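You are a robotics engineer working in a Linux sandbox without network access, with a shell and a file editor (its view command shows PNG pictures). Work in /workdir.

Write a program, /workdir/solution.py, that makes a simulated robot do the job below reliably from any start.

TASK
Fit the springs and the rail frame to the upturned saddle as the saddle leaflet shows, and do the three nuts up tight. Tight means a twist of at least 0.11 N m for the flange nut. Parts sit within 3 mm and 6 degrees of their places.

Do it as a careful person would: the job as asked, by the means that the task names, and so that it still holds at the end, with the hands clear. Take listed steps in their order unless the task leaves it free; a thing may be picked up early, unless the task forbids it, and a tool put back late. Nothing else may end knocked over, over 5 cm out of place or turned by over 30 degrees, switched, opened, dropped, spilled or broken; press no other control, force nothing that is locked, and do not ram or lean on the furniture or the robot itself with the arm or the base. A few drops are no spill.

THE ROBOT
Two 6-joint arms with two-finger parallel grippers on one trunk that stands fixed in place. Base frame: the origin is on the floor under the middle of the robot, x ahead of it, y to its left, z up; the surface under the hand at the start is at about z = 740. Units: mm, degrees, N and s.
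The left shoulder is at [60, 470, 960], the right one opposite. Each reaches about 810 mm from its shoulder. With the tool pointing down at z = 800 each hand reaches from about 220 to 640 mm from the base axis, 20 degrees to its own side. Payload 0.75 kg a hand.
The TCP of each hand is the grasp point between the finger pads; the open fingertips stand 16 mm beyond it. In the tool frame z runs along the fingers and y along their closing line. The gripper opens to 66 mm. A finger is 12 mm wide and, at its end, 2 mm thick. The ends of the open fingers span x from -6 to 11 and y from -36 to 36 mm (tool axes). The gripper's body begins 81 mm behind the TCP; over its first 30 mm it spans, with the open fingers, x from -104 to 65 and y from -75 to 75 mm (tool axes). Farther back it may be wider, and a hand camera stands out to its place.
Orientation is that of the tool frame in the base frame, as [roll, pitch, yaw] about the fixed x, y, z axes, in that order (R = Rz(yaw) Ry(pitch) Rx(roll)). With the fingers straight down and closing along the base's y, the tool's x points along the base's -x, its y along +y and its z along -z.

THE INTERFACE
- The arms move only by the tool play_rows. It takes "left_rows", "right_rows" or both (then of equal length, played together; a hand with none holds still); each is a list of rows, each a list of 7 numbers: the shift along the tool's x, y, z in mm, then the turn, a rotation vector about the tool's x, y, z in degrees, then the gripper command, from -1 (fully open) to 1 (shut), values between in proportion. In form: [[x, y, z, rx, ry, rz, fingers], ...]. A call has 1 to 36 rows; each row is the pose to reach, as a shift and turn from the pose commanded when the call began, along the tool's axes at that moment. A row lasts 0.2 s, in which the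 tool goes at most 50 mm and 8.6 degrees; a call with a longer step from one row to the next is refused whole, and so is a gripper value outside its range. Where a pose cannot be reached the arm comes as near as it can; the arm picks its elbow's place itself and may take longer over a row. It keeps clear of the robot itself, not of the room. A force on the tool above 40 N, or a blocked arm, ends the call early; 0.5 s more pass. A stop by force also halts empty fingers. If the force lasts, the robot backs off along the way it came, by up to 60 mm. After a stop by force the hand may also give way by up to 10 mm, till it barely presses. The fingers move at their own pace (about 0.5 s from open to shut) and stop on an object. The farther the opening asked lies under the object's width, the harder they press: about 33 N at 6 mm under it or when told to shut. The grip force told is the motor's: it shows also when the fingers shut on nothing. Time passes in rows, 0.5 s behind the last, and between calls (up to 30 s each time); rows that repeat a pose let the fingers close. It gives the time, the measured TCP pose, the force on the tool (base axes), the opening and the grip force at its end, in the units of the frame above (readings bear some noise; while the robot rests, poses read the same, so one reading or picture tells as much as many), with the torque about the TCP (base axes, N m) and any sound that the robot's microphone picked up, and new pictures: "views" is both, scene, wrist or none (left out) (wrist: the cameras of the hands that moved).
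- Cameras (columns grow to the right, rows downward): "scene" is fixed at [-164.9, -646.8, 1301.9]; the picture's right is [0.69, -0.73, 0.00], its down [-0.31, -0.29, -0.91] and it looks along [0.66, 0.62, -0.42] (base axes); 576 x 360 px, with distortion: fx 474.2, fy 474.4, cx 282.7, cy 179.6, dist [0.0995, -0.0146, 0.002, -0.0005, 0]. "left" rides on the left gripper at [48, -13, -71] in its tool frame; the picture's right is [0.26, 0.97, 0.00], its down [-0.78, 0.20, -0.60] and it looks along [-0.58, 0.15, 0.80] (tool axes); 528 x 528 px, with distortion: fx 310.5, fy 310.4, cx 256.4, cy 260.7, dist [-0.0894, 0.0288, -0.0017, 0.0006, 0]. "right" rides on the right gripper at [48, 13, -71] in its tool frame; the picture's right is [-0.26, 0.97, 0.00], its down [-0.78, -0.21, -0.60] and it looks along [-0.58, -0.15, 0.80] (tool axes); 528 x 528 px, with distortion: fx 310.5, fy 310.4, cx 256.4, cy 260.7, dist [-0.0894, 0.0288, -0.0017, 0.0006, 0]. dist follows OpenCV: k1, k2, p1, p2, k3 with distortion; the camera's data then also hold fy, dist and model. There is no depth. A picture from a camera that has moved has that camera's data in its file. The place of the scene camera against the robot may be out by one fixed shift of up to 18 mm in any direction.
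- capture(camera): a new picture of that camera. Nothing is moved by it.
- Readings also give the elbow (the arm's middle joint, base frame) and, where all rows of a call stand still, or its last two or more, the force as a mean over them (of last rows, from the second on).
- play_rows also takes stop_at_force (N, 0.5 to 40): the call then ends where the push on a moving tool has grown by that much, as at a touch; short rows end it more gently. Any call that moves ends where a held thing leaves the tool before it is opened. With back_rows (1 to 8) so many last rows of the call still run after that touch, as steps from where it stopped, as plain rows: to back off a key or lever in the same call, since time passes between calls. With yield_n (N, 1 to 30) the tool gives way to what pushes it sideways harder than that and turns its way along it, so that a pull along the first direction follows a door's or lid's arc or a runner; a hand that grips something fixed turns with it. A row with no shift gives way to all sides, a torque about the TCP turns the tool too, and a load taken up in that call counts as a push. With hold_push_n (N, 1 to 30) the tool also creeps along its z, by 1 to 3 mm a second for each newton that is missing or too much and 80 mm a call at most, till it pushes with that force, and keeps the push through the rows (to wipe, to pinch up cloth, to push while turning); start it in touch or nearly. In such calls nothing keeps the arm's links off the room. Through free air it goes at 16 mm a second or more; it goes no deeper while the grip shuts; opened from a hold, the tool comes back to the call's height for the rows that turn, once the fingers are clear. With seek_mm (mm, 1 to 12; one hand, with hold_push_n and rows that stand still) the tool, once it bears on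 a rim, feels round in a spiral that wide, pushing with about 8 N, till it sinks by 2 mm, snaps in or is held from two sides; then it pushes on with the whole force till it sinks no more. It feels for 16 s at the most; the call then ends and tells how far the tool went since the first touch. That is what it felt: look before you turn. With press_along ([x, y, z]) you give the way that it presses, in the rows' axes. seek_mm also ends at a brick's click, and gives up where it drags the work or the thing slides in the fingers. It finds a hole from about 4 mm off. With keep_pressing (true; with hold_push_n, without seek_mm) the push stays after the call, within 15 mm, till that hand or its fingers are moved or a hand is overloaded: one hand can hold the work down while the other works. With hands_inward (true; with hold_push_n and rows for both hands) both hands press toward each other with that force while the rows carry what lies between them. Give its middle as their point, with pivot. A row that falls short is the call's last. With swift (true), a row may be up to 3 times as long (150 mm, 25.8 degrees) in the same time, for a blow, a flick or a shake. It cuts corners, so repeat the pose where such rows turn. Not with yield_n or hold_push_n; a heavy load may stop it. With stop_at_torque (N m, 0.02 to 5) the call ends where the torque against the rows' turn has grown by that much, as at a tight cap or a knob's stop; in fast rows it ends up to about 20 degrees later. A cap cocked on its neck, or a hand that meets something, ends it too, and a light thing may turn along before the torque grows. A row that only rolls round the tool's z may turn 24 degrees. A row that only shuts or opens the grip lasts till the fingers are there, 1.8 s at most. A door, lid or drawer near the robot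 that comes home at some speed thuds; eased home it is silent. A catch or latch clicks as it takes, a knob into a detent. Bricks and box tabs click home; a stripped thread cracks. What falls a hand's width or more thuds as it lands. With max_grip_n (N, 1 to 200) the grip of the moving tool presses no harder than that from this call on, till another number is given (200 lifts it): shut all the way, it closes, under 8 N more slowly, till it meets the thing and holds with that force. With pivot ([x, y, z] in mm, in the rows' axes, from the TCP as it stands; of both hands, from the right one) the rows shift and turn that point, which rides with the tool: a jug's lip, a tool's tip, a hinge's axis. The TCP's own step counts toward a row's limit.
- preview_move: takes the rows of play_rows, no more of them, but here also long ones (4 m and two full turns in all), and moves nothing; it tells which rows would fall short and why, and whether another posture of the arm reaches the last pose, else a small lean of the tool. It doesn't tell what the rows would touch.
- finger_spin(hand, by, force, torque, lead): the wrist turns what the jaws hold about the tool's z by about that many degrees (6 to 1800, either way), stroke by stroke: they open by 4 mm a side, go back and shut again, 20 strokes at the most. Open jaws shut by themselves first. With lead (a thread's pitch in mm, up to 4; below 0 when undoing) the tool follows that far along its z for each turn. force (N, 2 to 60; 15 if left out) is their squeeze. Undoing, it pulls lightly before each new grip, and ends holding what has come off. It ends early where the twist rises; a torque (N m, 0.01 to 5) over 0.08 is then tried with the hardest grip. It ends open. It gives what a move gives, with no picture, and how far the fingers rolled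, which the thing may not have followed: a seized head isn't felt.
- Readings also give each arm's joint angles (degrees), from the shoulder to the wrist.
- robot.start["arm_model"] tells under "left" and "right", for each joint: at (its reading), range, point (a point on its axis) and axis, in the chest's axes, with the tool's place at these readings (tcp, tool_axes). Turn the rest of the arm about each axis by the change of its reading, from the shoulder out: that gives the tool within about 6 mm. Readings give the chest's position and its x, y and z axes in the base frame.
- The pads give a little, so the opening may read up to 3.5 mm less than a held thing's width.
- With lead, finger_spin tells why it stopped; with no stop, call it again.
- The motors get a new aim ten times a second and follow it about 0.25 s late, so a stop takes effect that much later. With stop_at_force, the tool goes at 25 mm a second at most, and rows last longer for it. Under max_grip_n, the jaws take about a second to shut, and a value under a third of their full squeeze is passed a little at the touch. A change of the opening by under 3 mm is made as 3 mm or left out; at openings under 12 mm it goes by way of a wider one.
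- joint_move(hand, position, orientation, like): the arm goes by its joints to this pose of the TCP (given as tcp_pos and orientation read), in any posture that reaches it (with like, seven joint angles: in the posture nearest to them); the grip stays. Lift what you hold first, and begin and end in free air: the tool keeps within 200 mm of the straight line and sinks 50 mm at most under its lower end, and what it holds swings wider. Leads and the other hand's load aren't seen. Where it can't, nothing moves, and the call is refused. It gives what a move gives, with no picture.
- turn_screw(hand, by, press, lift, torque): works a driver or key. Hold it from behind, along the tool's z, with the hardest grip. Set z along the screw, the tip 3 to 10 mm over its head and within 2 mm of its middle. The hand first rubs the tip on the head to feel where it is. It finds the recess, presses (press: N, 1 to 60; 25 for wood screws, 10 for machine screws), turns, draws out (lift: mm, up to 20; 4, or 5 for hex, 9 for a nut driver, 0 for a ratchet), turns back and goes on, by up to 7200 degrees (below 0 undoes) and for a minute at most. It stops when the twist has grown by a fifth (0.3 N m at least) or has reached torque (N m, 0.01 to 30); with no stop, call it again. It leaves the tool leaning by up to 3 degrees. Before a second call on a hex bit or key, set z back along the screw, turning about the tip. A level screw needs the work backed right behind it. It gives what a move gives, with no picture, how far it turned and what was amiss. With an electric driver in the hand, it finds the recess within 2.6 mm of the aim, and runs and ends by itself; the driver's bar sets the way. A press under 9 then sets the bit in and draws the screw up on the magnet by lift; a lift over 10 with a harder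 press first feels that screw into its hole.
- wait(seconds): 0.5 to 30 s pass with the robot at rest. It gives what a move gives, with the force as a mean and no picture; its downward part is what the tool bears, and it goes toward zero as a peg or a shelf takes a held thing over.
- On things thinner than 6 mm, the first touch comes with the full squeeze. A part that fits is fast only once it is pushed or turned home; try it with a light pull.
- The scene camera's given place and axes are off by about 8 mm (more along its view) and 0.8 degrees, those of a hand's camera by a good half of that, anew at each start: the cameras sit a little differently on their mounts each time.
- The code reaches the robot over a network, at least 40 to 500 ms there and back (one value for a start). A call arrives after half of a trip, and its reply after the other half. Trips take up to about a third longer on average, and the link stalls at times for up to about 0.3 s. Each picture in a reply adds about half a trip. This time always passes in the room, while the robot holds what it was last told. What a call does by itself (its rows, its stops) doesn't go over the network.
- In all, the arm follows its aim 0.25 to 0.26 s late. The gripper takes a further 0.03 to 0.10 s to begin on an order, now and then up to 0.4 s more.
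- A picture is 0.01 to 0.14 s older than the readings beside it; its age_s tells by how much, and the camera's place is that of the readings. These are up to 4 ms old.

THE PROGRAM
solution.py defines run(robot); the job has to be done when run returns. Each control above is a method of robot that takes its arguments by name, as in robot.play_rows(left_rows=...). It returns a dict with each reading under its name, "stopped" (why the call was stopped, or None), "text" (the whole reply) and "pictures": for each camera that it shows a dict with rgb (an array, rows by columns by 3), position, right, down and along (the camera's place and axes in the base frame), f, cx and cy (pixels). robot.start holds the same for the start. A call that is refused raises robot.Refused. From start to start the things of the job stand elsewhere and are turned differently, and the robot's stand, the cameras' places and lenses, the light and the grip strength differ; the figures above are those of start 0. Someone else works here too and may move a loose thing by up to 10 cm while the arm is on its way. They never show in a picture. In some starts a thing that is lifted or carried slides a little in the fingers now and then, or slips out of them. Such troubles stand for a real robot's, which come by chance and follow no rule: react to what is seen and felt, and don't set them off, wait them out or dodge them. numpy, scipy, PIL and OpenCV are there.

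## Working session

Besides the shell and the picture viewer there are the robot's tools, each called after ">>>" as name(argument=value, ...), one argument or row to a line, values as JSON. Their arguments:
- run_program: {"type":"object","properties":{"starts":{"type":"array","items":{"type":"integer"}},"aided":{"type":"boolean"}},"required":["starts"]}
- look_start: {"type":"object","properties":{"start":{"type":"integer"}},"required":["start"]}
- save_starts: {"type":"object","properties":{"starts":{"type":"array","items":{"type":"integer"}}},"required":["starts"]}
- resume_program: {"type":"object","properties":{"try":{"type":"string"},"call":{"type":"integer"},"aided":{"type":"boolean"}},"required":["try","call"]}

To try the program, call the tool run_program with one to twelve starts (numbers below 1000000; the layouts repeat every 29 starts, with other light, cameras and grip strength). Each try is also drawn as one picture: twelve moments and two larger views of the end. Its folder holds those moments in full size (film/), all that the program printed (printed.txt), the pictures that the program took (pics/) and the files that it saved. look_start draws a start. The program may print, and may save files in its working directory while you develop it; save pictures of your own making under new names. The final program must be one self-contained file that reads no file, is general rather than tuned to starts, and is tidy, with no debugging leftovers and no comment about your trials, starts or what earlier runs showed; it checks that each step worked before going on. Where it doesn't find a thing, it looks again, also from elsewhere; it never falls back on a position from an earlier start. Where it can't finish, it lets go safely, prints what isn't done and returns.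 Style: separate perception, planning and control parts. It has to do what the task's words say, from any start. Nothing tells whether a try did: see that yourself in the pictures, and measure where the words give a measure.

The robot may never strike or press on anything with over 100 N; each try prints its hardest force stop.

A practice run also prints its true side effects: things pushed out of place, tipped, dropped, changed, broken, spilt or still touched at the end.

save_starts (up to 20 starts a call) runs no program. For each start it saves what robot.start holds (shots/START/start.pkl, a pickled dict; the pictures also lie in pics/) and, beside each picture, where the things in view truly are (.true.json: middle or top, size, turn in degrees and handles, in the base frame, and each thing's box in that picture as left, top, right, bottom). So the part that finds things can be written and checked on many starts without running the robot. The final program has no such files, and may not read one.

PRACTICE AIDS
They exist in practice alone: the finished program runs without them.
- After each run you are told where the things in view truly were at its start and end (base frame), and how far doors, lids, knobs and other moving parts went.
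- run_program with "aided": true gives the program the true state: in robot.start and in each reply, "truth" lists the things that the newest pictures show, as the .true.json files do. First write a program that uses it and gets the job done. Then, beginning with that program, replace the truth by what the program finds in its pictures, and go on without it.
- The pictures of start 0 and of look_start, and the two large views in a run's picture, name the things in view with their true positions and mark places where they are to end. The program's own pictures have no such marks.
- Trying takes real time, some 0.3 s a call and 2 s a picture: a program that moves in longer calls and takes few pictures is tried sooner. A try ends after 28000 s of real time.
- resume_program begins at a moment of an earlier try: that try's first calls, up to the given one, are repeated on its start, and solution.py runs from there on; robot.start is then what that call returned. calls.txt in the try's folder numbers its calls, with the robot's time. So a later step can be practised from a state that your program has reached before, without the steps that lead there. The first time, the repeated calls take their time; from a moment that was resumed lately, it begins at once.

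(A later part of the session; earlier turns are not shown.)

View /workdir/runs/047_start262/film.png

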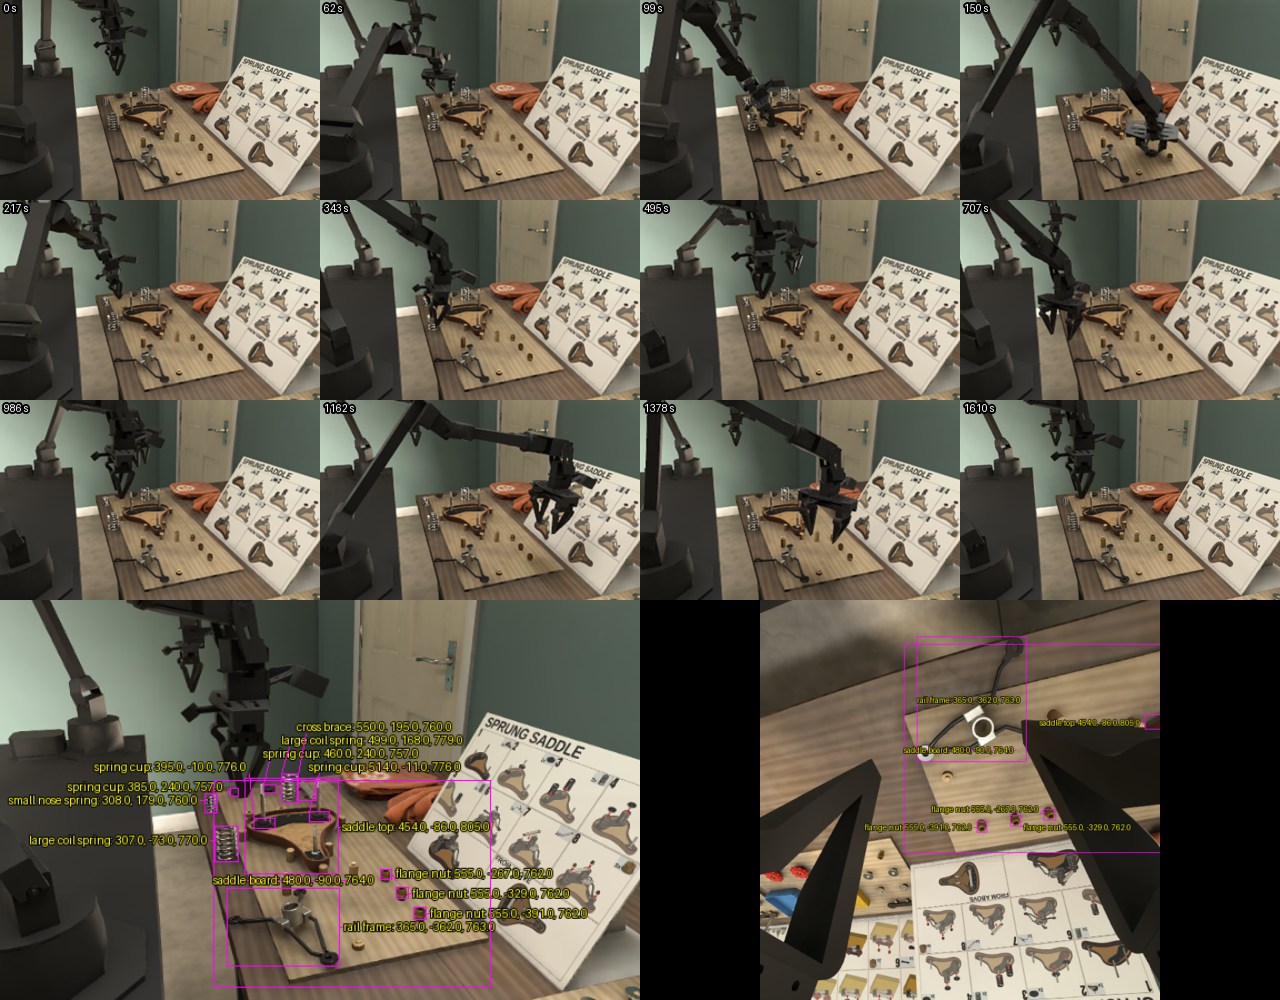

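```bash
cd /workdir && for s in 252 253 256 258 261 263 275 257; do echo "== $s"; cat runs/047_start$s/printed.txt | cut -c1-170; grep -n "ON SADDLE\|^STEP\|HOOK" runs/047_start$s/trace.txt | cut -c1-150; done
```

```text
== 252
c41 Setback: something holds the right arm back.
c70 Setback: the lower spring cup is not where it was.
c137 Setback: the lower spring cup does not go onto its stud.
c222 Setback: the lower spring cup does not go onto its stud.
c304 Setback: the lower spring cup does not go onto its stud.
c382 Setback: the lower spring cup does not go onto its stud.
c466 Setback: the lower spring cup does not go onto its stud.
undone 10
real time 1621
1:STEP fit lower spring cup on the far stud c0 t0 rt1
130:HOOKING
166:STEP fit lower spring cup on the far stud c51 t149 rt252
170:  ON SADDLE lower spring cup None
173:  ON SADDLE lower spring cup None
177:  ON SADDLE lower spring cup None
180:  ON SADDLE lower spring cup [0.0 0.0 0.0 0.0 0.0 0.0]
231:STEP fit lower spring cup on the far stud c71 t236 rt362
235:  ON SADDLE lower spring cup None
238:  ON SADDLE lower spring cup None
242:  ON SADDLE lower spring cup None
245:  ON SADDLE lower spring cup None
515:STEP fit lower spring cup on the far stud c146 t444 rt610
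519:  ON SADDLE lower spring cup None
522:  ON SADDLE lower spring cup [0.0 0.0 0.0 0.0 0.0 0.0]
523:STEP fit lower spring cup on the near stud c148 t450 rt615
854:STEP fit lower spring cup on the near stud c231 t655 rt859
858:  ON SADDLE lower spring cup None
861:  ON SADDLE lower spring cup None
865:  ON SADDLE lower spring cup None
868:  ON SADDLE lower spring cup None
1149:STEP fit lower spring cup on the near stud c313 t894 rt1124
1153:  ON SADDLE lower spring cup None
1156:  ON SADDLE lower spring cup None
1160:  ON SADDLE lower spring cup None
1163:  ON SADDLE lower spring cup None
1419:STEP fit lower spring cup on the near stud c390 t1122 rt1356
1423:  ON SADDLE lower spring cup None
1426:  ON SADDLE lower spring cup None
1430:  ON SADDLE lower spring cup None
1433:  ON SADDLE lower spring cup None
1733:STEP fit lower spring cup on the near stud c475 t1362 rt1613
1737:  ON SADDLE lower spring cup None
1740:  ON SADDLE lower spring cup [0.0 0.0 0.0 0.0 0.0 0.0]
1741:STEP fit large spring on the far stud c477 t1368 rt1617
== 253
c50 Setback: the lower spring cup is not held rightly.
c98 Setback: test.
c101 Setback: the board is not where it was.
c114 Setback: the saddle cannot be found.
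c127 Setback: the saddle cannot be found.
c140 Setback: the saddle cannot be found.
c153 Setback: the saddle cannot be found.
c166 Setback: the saddle cannot be found.
c176 Setback: something holds the left arm back.
c179 Setback: something holds the left arm back.
c180 Setback: something holds the left arm back.
undone 11
real time 593
1:STEP fit lower spring cup on the far stud c0 t0 rt1
144:  ON SADDLE lower spring cup [0.0 0.0 0.0 0.0 0.0 0.0]
145:STEP fit lower spring cup on the near stud c44 t130 rt230
164:STEP fit lower spring cup on the near stud c52 t148 rt248
305:HOOKING
== 256
c23 Setback: the left arm was stopped on its way (stopped in row 11 (left hand): the held thing left the tool; the commanded pose is now the measured one).
c62 Setback: test.
c148 Setback: the lower spring cup does not go onto its stud.
c226 Setback: the lower spring cup does not go onto its stud.
c308 Setback: the lower spring cup does not go onto its stud.
c398 Setback: the lower spring cup does not go onto its stud.
undone 10
real time 1692
1:STEP fit lower spring cup on the far stud c0 t0 rt1
73:STEP fit lower spring cup on the far stud c26 t89 rt169
187:HOOKING
218:STEP fit lower spring cup on the far stud c71 t249 rt365
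222:  ON SADDLE lower spring cup None
225:  ON SADDLE lower spring cup None
229:  ON SADDLE lower spring cup None
232:  ON SADDLE lower spring cup None
528:STEP fit lower spring cup on the far stud c156 t492 rt636
532:  ON SADDLE lower spring cup None
535:  ON SADDLE lower spring cup None
539:  ON SADDLE lower spring cup None
542:  ON SADDLE lower spring cup None
808:STEP fit lower spring cup on the far stud c235 t727 rt889
812:  ON SADDLE lower spring cup None
815:  ON SADDLE lower spring cup None
819:  ON SADDLE lower spring cup None
822:  ON SADDLE lower spring cup None
1098:STEP fit lower spring cup on the far stud c316 t964 rt1145
1102:  ON SADDLE lower spring cup None
1105:  ON SADDLE lower spring cup None
1109:  ON SADDLE lower spring cup None
1112:  ON SADDLE lower spring cup None
1440:STEP fit lower spring cup on the far stud c409 t1228 rt1449
1444:  ON SADDLE lower spring cup None
1447:  ON SADDLE lower spring cup None
1451:  ON SADDLE lower spring cup None
1454:  ON SADDLE lower spring cup None
1573:  ON SADDLE lower spring cup [0.0 0.0 0.0 0.0 0.0 0.0]
1574:STEP fit lower spring cup on the near stud c454 t1402 rt1610
1686:  ON SADDLE lower spring cup [0.0 0.0 0.0 0.0 0.0 0.0]
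1687:STEP fit large spring on the far stud c484 t1468 rt1689
== 258
c37 Setback: test.
c120 Setback: the lower spring cup does not go onto its stud.
c123 Setback: the board is not where it was.
c212 Setback: the lower spring cup does not go onto its stud.
c284 Setback: the lower spring cup does not go onto its stud.
c354 Setback: the lower spring cup does not go onto its stud.
c427 Setback: the lower spring cup does not go onto its stud.
c501 Setback: the lower spring cup does not go onto its stud.
c572 Setback: the lower spring cup does not go onto its stud.
undone 11
real time 1945
1:STEP fit lower spring cup on the far stud c0 t0 rt2
116:HOOKING
167:STEP fit lower spring cup on the far stud c50 t142 rt237
171:  ON SADDLE lower spring cup None
174:  ON SADDLE lower spring cup None
178:  ON SADDLE lower spring cup None
181:  ON SADDLE lower spring cup [0.0 0.0 0.0 0.0 0.0 0.0]
182:STEP fit lower spring cup on the near stud c55 t160 rt252
482:STEP fit lower spring cup on the near stud c136 t369 rt547
486:  ON SADDLE lower spring cup None
489:  ON SADDLE lower spring cup None
493:  ON SADDLE lower spring cup None
496:  ON SADDLE lower spring cup None
758:STEP fit lower spring cup on the near stud c220 t645 rt837
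762:  ON SADDLE lower spring cup None
765:  ON SADDLE lower spring cup None
769:  ON SADDLE lower spring cup None
772:  ON SADDLE lower spring cup None
1021:STEP fit lower spring cup on the near stud c292 t862 rt1073
1025:  ON SADDLE lower spring cup None
1028:  ON SADDLE lower spring cup None
1032:  ON SADDLE lower spring cup None
1035:  ON SADDLE lower spring cup None
1279:STEP fit lower spring cup on the near stud c363 t1078 rt1290
1283:  ON SADDLE lower spring cup None
1286:  ON SADDLE lower spring cup None
1290:  ON SADDLE lower spring cup None
1293:  ON SADDLE lower spring cup None
1549:STEP fit lower spring cup on the near stud c436 t1300 rt1530
1553:  ON SADDLE lower spring cup None
1556:  ON SADDLE lower spring cup None
1560:  ON SADDLE lower spring cup None
1563:  ON SADDLE lower spring cup None
1818:STEP fit lower spring cup on the near stud c510 t1527 rt1752
1822:  ON SADDLE lower spring cup None
1825:  ON SADDLE lower spring cup None
1829:  ON SADDLE lower spring cup None
1832:  ON SADDLE lower spring cup None
== 261
c37 Setback: test.
c105 Setback: the lower spring cup does not go onto its stud.
c176 Setback: the lower spring cup does not go onto its stud.
undone 10
real time 1109
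1:STEP fit lower spring cup on the far stud c0 t0 rt1
123:HOOKING
154:STEP fit lower spring cup on the far stud c46 t137 rt249
158:  ON SADDLE lower spring cup None
161:  ON SADDLE lower spring cup None
165:  ON SADDLE lower spring cup None
168:  ON SADDLE lower spring cup None
401:STEP fit lower spring cup on the far stud c113 t333 rt519
405:  ON SADDLE lower spring cup None
408:  ON SADDLE lower spring cup None
412:  ON SADDLE lower spring cup None
415:  ON SADDLE lower spring cup None
672:STEP fit lower spring cup on the far stud c184 t535 rt751
676:  ON SADDLE lower spring cup None
679:  ON SADDLE lower spring cup None
683:  ON SADDLE lower spring cup None
686:  ON SADDLE lower spring cup None
930:  ON SADDLE lower spring cup [0.0 0.0 0.0 0.0 0.0 0.0]
931:STEP fit lower spring cup on the near stud c250 t719 rt965
1105:  ON SADDLE lower spring cup [0.0 0.0 0.0 0.0 0.0 0.0]
1106:STEP fit large spring on the far stud c295 t823 rt1105
== 263
c43 Setback: test.
c115 Setback: the lower spring cup does not go onto its stud.
c187 Setback: the lower spring cup does not go onto its stud.
c227 Setback: the board is not where it was.
c293 Setback: the lower spring cup does not go onto its stud.
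undone 10
real time 1173
1:STEP fit lower spring cup on the far stud c0 t0 rt1
132:HOOKING
188:STEP fit lower spring cup on the far stud c57 t183 rt287
192:  ON SADDLE lower spring cup None
195:  ON SADDLE lower spring cup None
199:  ON SADDLE lower spring cup None
202:  ON SADDLE lower spring cup None
444:STEP fit lower spring cup on the far stud c124 t390 rt538
448:  ON SADDLE lower spring cup None
451:  ON SADDLE lower spring cup [0.0 0.0 0.0 0.0 0.0 0.0]
452:STEP fit lower spring cup on the near stud c126 t397 rt545
725:STEP fit lower spring cup on the near stud c195 t587 rt779
729:  ON SADDLE lower spring cup None
732:  ON SADDLE lower spring cup None
736:  ON SADDLE lower spring cup None
739:  ON SADDLE lower spring cup None
815:STEP fit lower spring cup on the near stud c228 t745 rt906
820:  ON SADDLE lower spring cup None
823:  ON SADDLE lower spring cup None
827:  ON SADDLE lower spring cup None
830:  ON SADDLE lower spring cup None
1060:STEP fit lower spring cup on the near stud c301 t996 rt1164
1064:  ON SADDLE lower spring cup None
1067:  ON SADDLE lower spring cup [0.0 0.0 0.0 0.0 0.0 0.0]
1068:STEP fit large spring on the far stud c303 t1003 rt1169
== 275
c56 Setback: the left arm was stopped on its way (stopped in row 6 (left hand): the held thing left the tool; the commanded pose is now the measured one).
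c90 Setback: test.
c102 Setback: the board is not where it was.
c109 Setback: the board is not where it was.
c116 Setback: the board is not where it was.
c123 Setback: the board is not where it was.
c130 Setback: the board is not where it was.
c137 Setback: the board is not where it was.
undone 11
real time 530
1:STEP fit lower spring cup on the far stud c0 t0 rt3
143:  ON SADDLE lower spring cup [0.0 0.0 0.0 0.0 0.0 0.0]
144:STEP fit lower spring cup on the near stud c47 t158 rt250
171:STEP fit lower spring cup on the near stud c59 t186 rt277
266:HOOKING
302:STEP fit lower spring cup on the near stud c100 t342 rt457
306:  ON SADDLE lower spring cup None
311:STEP fit lower spring cup on the near stud c103 t351 rt464
317:  ON SADDLE lower spring cup None
322:STEP fit lower spring cup on the near stud c110 t366 rt475
328:  ON SADDLE lower spring cup None
333:STEP fit lower spring cup on the near stud c117 t380 rt488
339:  ON SADDLE lower spring cup None
344:STEP fit lower spring cup on the near stud c124 t395 rt502
350:  ON SADDLE lower spring cup None
355:STEP fit lower spring cup on the near stud c131 t410 rt515
361:  ON SADDLE lower spring cup None
== 257
c49 Setback: test.
c127 Setback: the lower spring cup does not go onto its stud.
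c162 Setback: the board is not where it was.
c169 Setback: the board is not where it was.
c176 Setback: the board is not where it was.
c183 Setback: the board is not where it was.
c193 Setback: the board is not where it was.
c200 Setback: the board is not where it was.
c207 Setback: the board is not where it was.
c217 Setback: the board is not where it was.
c226 Setback: the board is not where it was.
c233 Setback: the board is not where it was.
undone 11
real time 814
1:STEP fit lower spring cup on the far stud c0 t0 rt3
157:HOOKING
213:STEP fit lower spring cup on the far stud c63 t188 rt292
217:  ON SADDLE lower spring cup None
220:  ON SADDLE lower spring cup None
224:  ON SADDLE lower spring cup [0.0 0.0 0.0 0.0 0.0 0.0]
225:STEP fit lower spring cup on the near stud c67 t203 rt305
490:STEP fit lower spring cup on the near stud c135 t379 rt534
494:  ON SADDLE lower spring cup None
497:  ON SADDLE lower spring cup None
501:  ON SADDLE lower spring cup None
504:  ON SADDLE lower spring cup None
```

```bash
cd /workdir && for s in 252 256 258 261 263; do echo "== $s"; ls runs/047_start$s | tr '\n' ' '; echo; grep -n "saddle \[" runs/047_start$s/trace.txt | awk 'NR%25==0' | sed 's/.*see#/see#/' | cut -c1-130; done; cat dev/hooks.py
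```

```text
== 252
calls.txt ck_0.pkl ck_146.pkl ck_148.pkl ck_231.pkl ck_313.pkl ck_390.pkl ck_475.pkl ck_477.pkl ck_51.pkl ck_71.pkl film film.png log.pkl pics printed.txt solution.py source.py trace.txt 
see#36 right share 0.99 n 38 d [0.8 0.0 0.9 -0.1 -0.3 0.1] |u| 1.2 sd [0.39 0.65 0.56] saddle [-0.4 0.6 0.1]
see#72 right share 0.51 n 506 d [-0.2 -0.6 0.6 -0.1 0.2 -0.0] |u| 1.6 sd [0.28 0.25 0.27] saddle [0.9 -5.5 0.6]
see#104 right share 0.73 n 500 d [-0.1 -0.1 -0.0 -0.0 0.0 0.0] |u| 0.7 sd [0.19 0.16 0.23] saddle [1.3 -5.4 0.5]
see#135 right share 0.73 n 503 d [-0.1 -0.1 0.1 -0.0 0.0 0.1] |u| 1.0 sd [0.20 0.18 0.26] saddle [1.3 -4.5 0.3]
see#174 right share 0.81 n 250 d [-0.2 -0.6 0.0 -0.1 0.0 0.1] |u| 1.2 sd [0.18 0.21 0.24] saddle [1.5 -3.7 0.7]
see#206 right share 0.84 n 301 d [0.0 0.0 0.1 0.0 -0.0 0.0] |u| 0.3 sd [0.20 0.17 0.21] saddle [1.5 -2.3 0.9]
see#240 left share 0.67 n 676 d [-0.1 -0.7 -1.1 -0.0 0.1 0.1] |u| 1.6 sd [0.35 0.39 0.55] saddle [1.5 -3.0 0.4]
see#275 right share 0.61 n 545 d [0.0 -0.1 0.2 -0.0 -0.0 -0.0] |u| 0.9 sd [0.24 0.17 0.18] saddle [0.8 -2.6 0.3]
see#308 right share 0.52 n 278 d [0.3 0.1 -0.1 0.0 -0.1 0.1] |u| 1.2 sd [0.16 0.46 0.40] saddle [2.2 -0.5 0.3]
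see#341 left share 0.68 n 133 d [-0.2 0.1 0.7 -0.0 0.0 0.1] |u| 0.7 sd [0.33 0.45 0.36] saddle [1.3 -2.0 0.0]
see#376 right share 0.54 n 334 d [0.1 0.1 0.2 0.1 -0.0 0.0] |u| 0.7 sd [0.21 0.23 0.27] saddle [2.5 -1.1 1.0]
see#411 left share 0.78 n 411 d [0.1 0.0 0.4 0.1 0.0 0.0] |u| 0.8 sd [0.43 0.49 0.70] saddle [2.0 -1.9 0.1]
see#444 right share 0.63 n 527 d [-0.0 0.0 0.0 -0.0 -0.0 0.0] |u| 0.4 sd [0.19 0.14 0.17] saddle [0.6 -0.9 0.0]
== 256
calls.txt ck_0.pkl ck_156.pkl ck_235.pkl ck_26.pkl ck_316.pkl ck_409.pkl ck_454.pkl ck_484.pkl ck_71.pkl film film.png log.pkl pics printed.txt solution.py source.py trace.txt 
see#36 left share 0.69 n 861 d [-0.1 -0.4 -0.1 -0.0 0.1 0.0] |u| 1.1 sd [0.24 0.11 0.15] saddle [0.1 0.1 0.1]
see#67 left share 0.58 n 62 d [0.3 -0.6 -0.3 -0.1 -0.1 -0.0] |u| 1.5 sd [0.20 0.23 0.29] saddle [-0.1 -0.3 0.0]
see#98 left share 0.79 n 629 d [0.3 -0.4 -0.7 0.0 0.1 0.0] |u| 1.8 sd [0.25 0.30 0.47] saddle [0.7 -4.2 0.6]
see#129 left share 0.70 n 183 d [-0.1 -0.1 0.0 -0.0 0.0 0.0] |u| 0.4 sd [0.23 0.26 0.31] saddle [-1.0 -3.6 -0.1]
see#165 left share 0.81 n 445 d [0.2 -0.5 -0.5 0.1 -0.1 -0.0] |u| 1.0 sd [0.32 0.47 0.25] saddle [0.2 -3.2 0.6]
see#191 left share 0.77 n 163 d [0.1 -0.2 -0.4 0.0 0.0 -0.1] |u| 1.2 sd [0.10 0.15 0.23] saddle [0.3 -3.1 0.6]
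see#225 left share 0.84 n 240 d [0.5 -0.3 0.1 -0.1 -0.1 -0.0] |u| 1.3 sd [0.28 0.33 0.27] saddle [1.2 -2.6 0.4]
see#259 left share 0.73 n 403 d [0.6 0.3 0.1 -0.0 -0.0 0.1] |u| 1.0 sd [0.19 0.19 0.30] saddle [0.5 -2.5 0.4]
see#290 left share 0.71 n 361 d [0.0 0.0 0.1 -0.0 0.0 0.0] |u| 0.5 sd [0.20 0.16 0.24] saddle [1.5 -2.5 1.1]
see#326 left share 0.78 n 645 d [0.3 0.2 -0.7 0.0 -0.0 -0.1] |u| 0.9 sd [0.32 0.38 0.50] saddle [0.7 -2.0 0.4]
see#356 left share 0.77 n 105 d [0.1 0.1 -0.0 -0.1 0.0 0.0] |u| 0.6 sd [0.13 0.16 0.22] saddle [0.5 -2.1 0.5]
see#387 left share 0.76 n 719 d [-0.1 -0.1 0.0 -0.0 0.0 0.0] |u| 0.4 sd [0.19 0.19 0.19] saddle [0.1 0.6 1.2]
see#421 right share 0.72 n 527 d [0.3 0.5 0.4 0.1 -0.1 0.0] |u| 0.8 sd [0.31 0.30 0.21] saddle [0.2 1.4 1.3]
see#450 left share 0.88 n 168 d [-0.2 -0.5 -0.5 -0.1 0.0 -0.0] |u| 1.4 sd [0.28 0.29 0.26] saddle [0.1 0.9 1.3]
== 258
calls.txt ck_0.pkl ck_136.pkl ck_220.pkl ck_292.pkl ck_363.pkl ck_436.pkl ck_50.pkl ck_510.pkl ck_55.pkl film film.png log.pkl pics printed.txt solution.py source.py trace.txt 
see#41 left share 0.72 n 48 d [1.2 2.3 -1.5 0.2 -0.1 0.1] |u| 2.2 sd [0.22 0.40 0.40] saddle [0.5 0.2 0.3]
see#76 right share 0.39 n 156 d [-0.1 0.1 0.2 -0.0 0.0 0.1] |u| 1.0 sd [0.42 0.25 0.40] saddle [0.9 -3.2 0.5]
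see#110 right share 0.74 n 350 d [0.2 -0.2 -0.3 -0.0 -0.0 0.0] |u| 0.8 sd [0.24 0.20 0.23] saddle [1.3 -4.1 1.0]
see#152 right share 0.40 n 738 d [-0.4 -1.3 1.1 -0.2 0.1 -0.6] |u| 2.5 sd [0.35 0.33 0.44] saddle [1.6 -4.1 0.8]
see#180 left share 0.60 n 259 d [-0.2 -0.1 0.2 -0.0 0.0 -0.0] |u| 0.7 sd [0.18 0.25 0.29] saddle [1.1 -4.5 0.6]
see#219 left share 0.51 n 342 d [0.8 0.0 0.3 -0.1 0.0 0.1] |u| 1.3 sd [0.20 0.29 0.38] saddle [1.8 -4.5 -0.2]
see#251 left share 0.46 n 195 d [-0.3 -0.3 0.3 -0.0 0.0 -0.0] |u| 0.8 sd [0.26 0.26 0.31] saddle [1.4 -3.9 0.1]
see#283 left share 0.74 n 308 d [-0.4 -0.1 0.2 -0.0 0.0 -0.0] |u| 1.2 sd [0.21 0.20 0.27] saddle [0.7 -4.4 0.5]
see#318 left share 0.74 n 353 d [-0.0 0.2 0.2 0.0 0.2 -0.1] |u| 1.4 sd [0.22 0.32 0.28] saddle [0.9 -4.3 0.2]
see#352 left share 0.59 n 382 d [-0.3 0.1 -0.1 0.1 0.0 0.0] |u| 0.7 sd [0.25 0.24 0.34] saddle [1.4 -3.6 0.5]
see#387 left share 0.57 n 1172 d [-0.2 0.5 0.5 0.1 0.0 -0.1] |u| 1.3 sd [0.28 0.28 0.23] saddle [1.2 -3.8 0.3]
see#419 left share 0.65 n 506 d [-0.3 -0.2 -0.0 -0.0 0.0 0.0] |u| 0.7 sd [0.27 0.27 0.30] saddle [1.0 -4.6 1.1]
see#455 right share 0.49 n 235 d [0.9 -0.2 0.0 0.1 -0.1 -0.2] |u| 1.0 sd [0.30 0.42 0.56] saddle [1.2 -2.8 0.1]
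see#489 right share 0.67 n 311 d [-0.2 -0.3 -0.0 -0.1 0.0 0.0] |u| 1.2 sd [0.23 0.21 0.26] saddle [1.6 -2.0 0.6]
see#524 right share 0.69 n 790 d [0.7 -0.3 0.2 0.0 0.0 -0.0] |u| 1.3 sd [0.31 0.41 0.42] saddle [1.0 -1.9 0.8]
see#558 right share 0.56 n 572 d [-0.0 -0.0 0.0 0.0 0.0 -0.0] |u| 0.2 sd [0.21 0.16 0.20] saddle [0.7 -1.4 0.0]
== 261
calls.txt ck_0.pkl ck_113.pkl ck_184.pkl ck_250.pkl ck_295.pkl ck_46.pkl film film.png log.pkl pics printed.txt solution.py source.py trace.txt 
see#40 left share 0.68 n 44 d [2.6 -1.5 0.5 -0.4 -0.4 0.3] |u| 2.3 sd [0.21 0.33 0.59] saddle [0.3 -0.1 0.3]
see#74 left share 0.78 n 74 d [0.1 0.2 0.1 -0.0 -0.0 0.0] |u| 0.4 sd [0.16 0.23 0.35] saddle [-0.4 -2.0 0.4]
see#109 left share 0.96 n 20 d [0.4 -0.8 0.1 -0.0 -0.1 -0.2] |u| 0.9 sd [0.41 0.33 0.79] saddle [-1.7 -1.2 -0.0]
see#143 left share 0.83 n 222 d [0.4 -0.2 1.0 -0.1 -0.1 -0.1] |u| 1.5 sd [0.38 0.37 0.29] saddle [-0.1 -1.3 0.5]
see#174 left share 0.84 n 205 d [0.1 0.1 0.2 0.0 -0.0 -0.0] |u| 0.8 sd [0.29 0.29 0.27] saddle [0.4 -0.6 0.5]
see#211 left share 0.78 n 53 d [-0.3 -0.1 0.4 0.0 0.0 -0.0] |u| 0.8 sd [0.20 0.26 0.28] saddle [-0.4 -0.7 0.4]
see#241 left share 0.73 n 337 d [-0.0 -0.1 -0.3 -0.0 0.0 -0.0] |u| 1.0 sd [0.22 0.18 0.25] saddle [0.3 -0.9 1.1]
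see#281 right share 0.68 n 546 d [-0.1 0.0 0.1 0.0 0.0 -0.0] |u| 0.5 sd [0.23 0.20 0.25] saddle [-0.0 -0.5 1.1]
== 263
calls.txt ck_0.pkl ck_124.pkl ck_126.pkl ck_195.pkl ck_228.pkl ck_301.pkl ck_303.pkl ck_57.pkl film film.png log.pkl pics printed.txt solution.py source.py trace.txt 
see#38 left share 0.91 n 43 d [-0.4 -0.1 0.3 0.0 0.0 -0.0] |u| 0.9 sd [0.21 0.33 0.45] saddle [-0.3 0.0 0.1]
see#73 left share 0.57 n 1228 d [-0.7 0.5 0.0 0.2 0.3 -0.1] |u| 2.0 sd [0.20 0.11 0.19] saddle [0.4 -6.2 0.2]
see#106 left share 0.58 n 293 d [-0.0 -0.2 -0.0 -0.1 0.0 0.0] |u| 0.8 sd [0.24 0.22 0.36] saddle [-0.1 -7.0 -0.8]
see#142 right share 0.91 n 71 d [0.1 -0.8 0.5 0.0 0.0 -0.2] |u| 0.9 sd [0.17 0.27 0.41] saddle [1.0 -4.9 0.4]
see#177 right share 0.78 n 275 d [-0.0 0.0 -0.2 -0.0 0.0 0.0] |u| 0.6 sd [0.22 0.20 0.24] saddle [1.7 -3.4 0.9]
see#212 right share 0.50 n 641 d [0.1 0.2 -0.1 0.1 0.0 0.0] |u| 1.0 sd [0.27 0.17 0.25] saddle [1.2 -3.7 0.3]
see#247 right share 0.56 n 615 d [-0.9 0.1 -0.4 0.1 -0.1 -0.0] |u| 1.7 sd [0.35 0.21 0.30] saddle [1.1 -3.9 0.4]
see#282 right share 0.52 n 479 d [-0.2 0.0 0.2 -0.0 0.0 0.0] |u| 0.7 sd [0.25 0.20 0.24] saddle [1.0 -2.5 0.4]
# dev-only logging
import pickle, os, time, sys, cv2, numpy as np
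np.set_printoptions(precision=2,suppress=True,linewidth=220)
T0=time.time(); _out=None; _log=None; CALLS=[0]; LAST={}
_print=print
def print(*a):
    global _out
    if _out is None: _out=open('trace.txt','w',buffering=1)
    _print(*a,file=_out)
def log(**e):
    global _log
    if _log is None: _log=open('log.pkl','wb')
    pickle.dump(dict(e,call=CALLS[0]),_log); _log.flush()
def f(v,n=1): return '['+' '.join(f'{x:.{n}f}' for x in np.ravel(v))+']'
def _names(g):
    N={id(v):k for k,v in g.items() if isinstance(v,type) or type(v).__name__ in ('Kind','Hand')}
    for k,v in g.items():
        if type(v).__name__=='Kind': N[id(v.solids)]='solids:'+k
    for k,v in g['HANDS'].items(): N[id(v)]='hand:'+k
    return N
def checkpoint(g,robot,job):
    N=_names(g); N[id(robot)]='robot'
    class P(pickle.Pickler):
        def persistent_id(s,o):
            if type(o).__name__ in ('Picture','Handling') or (isinstance(o,dict) and 'pictures' in o): return 'none'
            return N.get(id(o)) if not (isinstance(o,type) and o.__module__ in ('builtins','numpy')) else None
    P(open(f'ck_{CALLS[0]}.pkl','wb')).dump(job)
def restore(g,robot,path):
    class U(pickle.Unpickler):
        def persistent_load(s,k): return robot if k=='robot' else None if k=='none' else g[k[7:]].solids if k.startswith('solids:') else g['HANDS'][k[5:]] if k.startswith('hand:') else g[k]
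    return U(open(path,'rb')).load()
class Counted:
    def __init__(s,r): s.r=r; s.start=r.start; s.Refused=r.Refused
    def __getattr__(s,k):
        fn=getattr(s.r,k)
        def call(**a):
            CALLS[0]+=1; r=fn(**a); LAST['t']=r.get('time',0)
            if r.get('truth'): LAST['truth']=r['truth']
            head=r['text'].split('time:')[0].strip().replace('\n',' ')
            extra=[l for l in r['text'].split('\n') if 'sound' in l.lower() or 'heard' in l.lower()]
            if r['stopped'] or extra or 'hold_push_n' in a or 'reach' in head: print(f'   c{CALLS[0]} TEXT',{k:v for k,v in a.items() if 'rows' not in k},r['stopped'],'|',head[:400],extra)
            log(kind='call',control=k,args=a,reply={k:v for k,v in r.items() if k!='pictures'})
            return r
        return call
def wrap(cls,name,before=None,after=None):
    fn=getattr(cls,name)
    def w(s,*a,**k):
        if before: before(s,*a,**k)
        r=fn(s,*a,**k)
        if after: after(s,r,*a,**k)
        return r
    setattr(cls,name,w)
def install(g):
    Arm,Job,H,T=g['Arm'],g['Job'],g['Handling'],g['Tightening']; st={}; tb,inv=g['twist_between'],g['inverse']
    def head(): return f"c{CALLS[0]} t{LAST.get('t',0):.0f} rt{time.time()-T0:.0f}"
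    def followed(s,ok,path,**o):
        r=s.reply; k=s.side; e=tb(s.tool_for(path[-1]),s.tool)
        print(f"  {k[0]} {head()} tip {f(s.tip)} err {f(e)} q {f(s.joints,0)} F {f(r[k+'_force'],0)} tw {s.twist:.2f} op {s.opening}"+('' if ok else ' STOPPED'))
    wrap(Arm,'follow',after=followed)
    wrap(Arm,'turn_on',after=lambda s,r,c: print(f"  turn_on {head()} tw {s.twist:.2f} op {s.opening} yaw {g['bearing'](-s.tool[:3,0]):.1f} F {f(s.reply[s.side+'_force'],0)}"))
    wrap(Arm,'set_opening',after=lambda s,r,o: print(f"  set_opening {o} {head()} -> {s.opening} gf {s.reply[s.side+'_grasp_force']}"))
    wrap(Arm,'jump',after=lambda s,r,o: print(f"  jump {s.side[0]} {head()} tip {f(s.tip)} err {f(tb(o,s.tool))}"))
    wrap(g['Scene'],'locate_camera',after=lambda s,r,*a,**k: st.update(fit=r))
    def seen(s,q):
        ft=st['fit']; q.n=CALLS[0]; d=tb(ft.starts[0]@inv(s.mount),ft.pose@inv(s.mount))
        print(f"  see#{q.n} {s.side} share {ft.share:.2f} n {ft.count} d {f(d)} |u| {np.linalg.norm(ft.steps):.1f} sd {f(np.sqrt(np.diag(ft.covariance))[:3],2)} saddle {f(tb(g['SADDLE_ON_BOARD'],s.scene.saddle.pose)[[0,1,5]])}")
        log(kind='see',side=s.side,pose=q.pose,start=ft.starts[0],spread=ft.spread,share=ft.share,mount=s.mount,opening=s.opening,joints=s.joints,wood=q.wood,
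            hold=s.hold,held=s.held.kind.name if s.held else None,saddle=s.scene.saddle.pose,parts=[(p.kind.name,p.pose,p in s.scene.fitted) for p in s.scene.loose+s.scene.fitted])
    wrap(Arm,'see',after=seen)
    fb=g['fit_body']
    def fit_body(body,pictures,others,spread):
        ft=fb(body,pictures,others,spread); chain=[sys._getframe(k).f_code.co_name for k in (1,2,3,4)]
        if 'discover' not in chain and '_make_out' not in chain+[sys._getframe(5).f_code.co_name]:
            name=[v.name for k,v in g.items() if type(v).__name__=='Kind' and v.solids is body.solids]
            print(f"    fit({chain[1]}) #{getattr(pictures[0],'n','?')} share {ft.share:.2f} n {ft.count} d {f(tb(body.pose,ft.pose))} at {f(ft.pose[:3,3])} tilt {f(ft.pose[:2,2]*57.3)}")
            log(kind='fit',n=getattr(pictures[0],'n',None),pose=ft.pose,start=body.pose,name=name,share=ft.share,by=chain[1])
        return ft
    g['fit_body']=fit_body
    wrap(g['Scene'],'find_on_saddle',after=lambda s,r,p,q: print('  ON SADDLE',p.kind.name,None if r is None else f(tb(p.pose,r))))
    def sighted(s,r,kind,pictures,seen,wanted,fallen):
        print('  SIGHTED',kind.name,'near' if fallen else 'far',wanted,' '.join(f"{p.kind.name[0]}{f(p.middle,0)}t{g['angle_between'](p.pose[:3,2],g['Z_AXIS']):.0f}:{sh:.2f}" for p,sh in r[:wanted+3]))
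    wrap(g['Scene'],'_sight_parts',after=sighted)
    def found(s,r,parts,wanted):
        for p in parts:
            if p in s.loose: print('  FOUND',p.kind.name,f(p.pose[:3,3]),f(g['rotvec_of'](p.pose),0))
    wrap(g['Scene'],'_add_loose',after=found)
    def step(name):
        def before(s,*a):
            print(f'STEP {name}',s.steps[0].name if s.steps else len(s.slack_nuts),head()); checkpoint(g,s.arms[0].robot,s)
        return before
    wrap(Job,'fit_next',before=step('fit')); wrap(Job,'tighten_next',before=step('tighten'))
    for n in ('survey','inspect','recover','stand_clear'): wrap(Job,n,before=lambda s,*a,n=n: print('JOB',n,head()))
    def planned(s,r,m):
        w=m.source.arms.index(m.arm); A,B=m.source.where@m.grip,m.goal@m.grip; ab=g['angle_between']; Z=g['Z_AXIS']
        print(f"PLAN {s.kind.name} {m.arm.side} cost {m.source.taking[w,m.family]:.1f}+{m.target.leaving[w,m.family]:.1f} pitch {ab(A[:3,2],-Z):.0f}->{ab(B[:3,2],-Z):.0f} yaw {g['bearing'](-A[:3,0]):.0f}->{g['bearing'](-B[:3,0]):.0f} from {f(m.source.where[:3,3])} to {f(m.goal[:3,3])}")
    wrap(H,'__init__',after=planned)
    def held(s,r,*a):
        if s.place is not None: print(f"    IN HAND {r} hold {f(tb(inv(s.move.grip),s.arm.hold))} miss {f(tb(s.arm.tool@s.arm.hold,s._goal(0)))}")
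        else: print(f"    IN HAND hold {f(tb(inv(s.move.grip),s.arm.hold))}")
    wrap(H,'_find_in_hand',after=held)
    for n in ("_align","_thread","_dip","_lower","_let_go","tip_out"): wrap(H,n,before=lambda s,*a,n=n: print(" ",n,[round(float(x),1) for x in a[:2]]))
    wrap(T,'__init__',after=lambda s,r,k,n: print(f'STROKES {k.arm.side} pitch {k.pitch} {k.first:.0f}..{k.last:.0f} cost {k.cost:.1f} nut {f(n.place[:3,3])}'))
    wrap(T,'_stroke',after=lambda s,r,*a: print(f'  STROKE whole {r} yaw {s.yaw:.0f} height {s._height:.2f} aside {f(s.aside[:2])}'))
    wrap(T,'_tighten',before=lambda s: print('  TIGHTEN'),after=lambda s,r: print('  TIGHT',r))
    def say(*a): print('SAY',head(),*a); _print(f'c{CALLS[0]}',*a)
    g['print']=say
def main(g,robot):
    install(g); R=Counted(robot)
    try:
        if robot.start.get('time',0)>0:
            path=open('/workdir/tmp/resume.txt').read().strip(); CALLS[0]=int(path.split('ck_')[1].split('.')[0])
            job=restore(g,R,path)
            for A in job.arms: A.reply=robot.start; A.finger_views=[None]*6
            if os.path.exists('/workdir/tmp/resume.py'): exec(open('/workdir/tmp/resume.py').read(),g,dict(job=job))
            job.run(); _print('undone',job.undone())
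        else: g['run_job'](R)
    finally: _print('real time %.0f'%(time.time()-T0))
```

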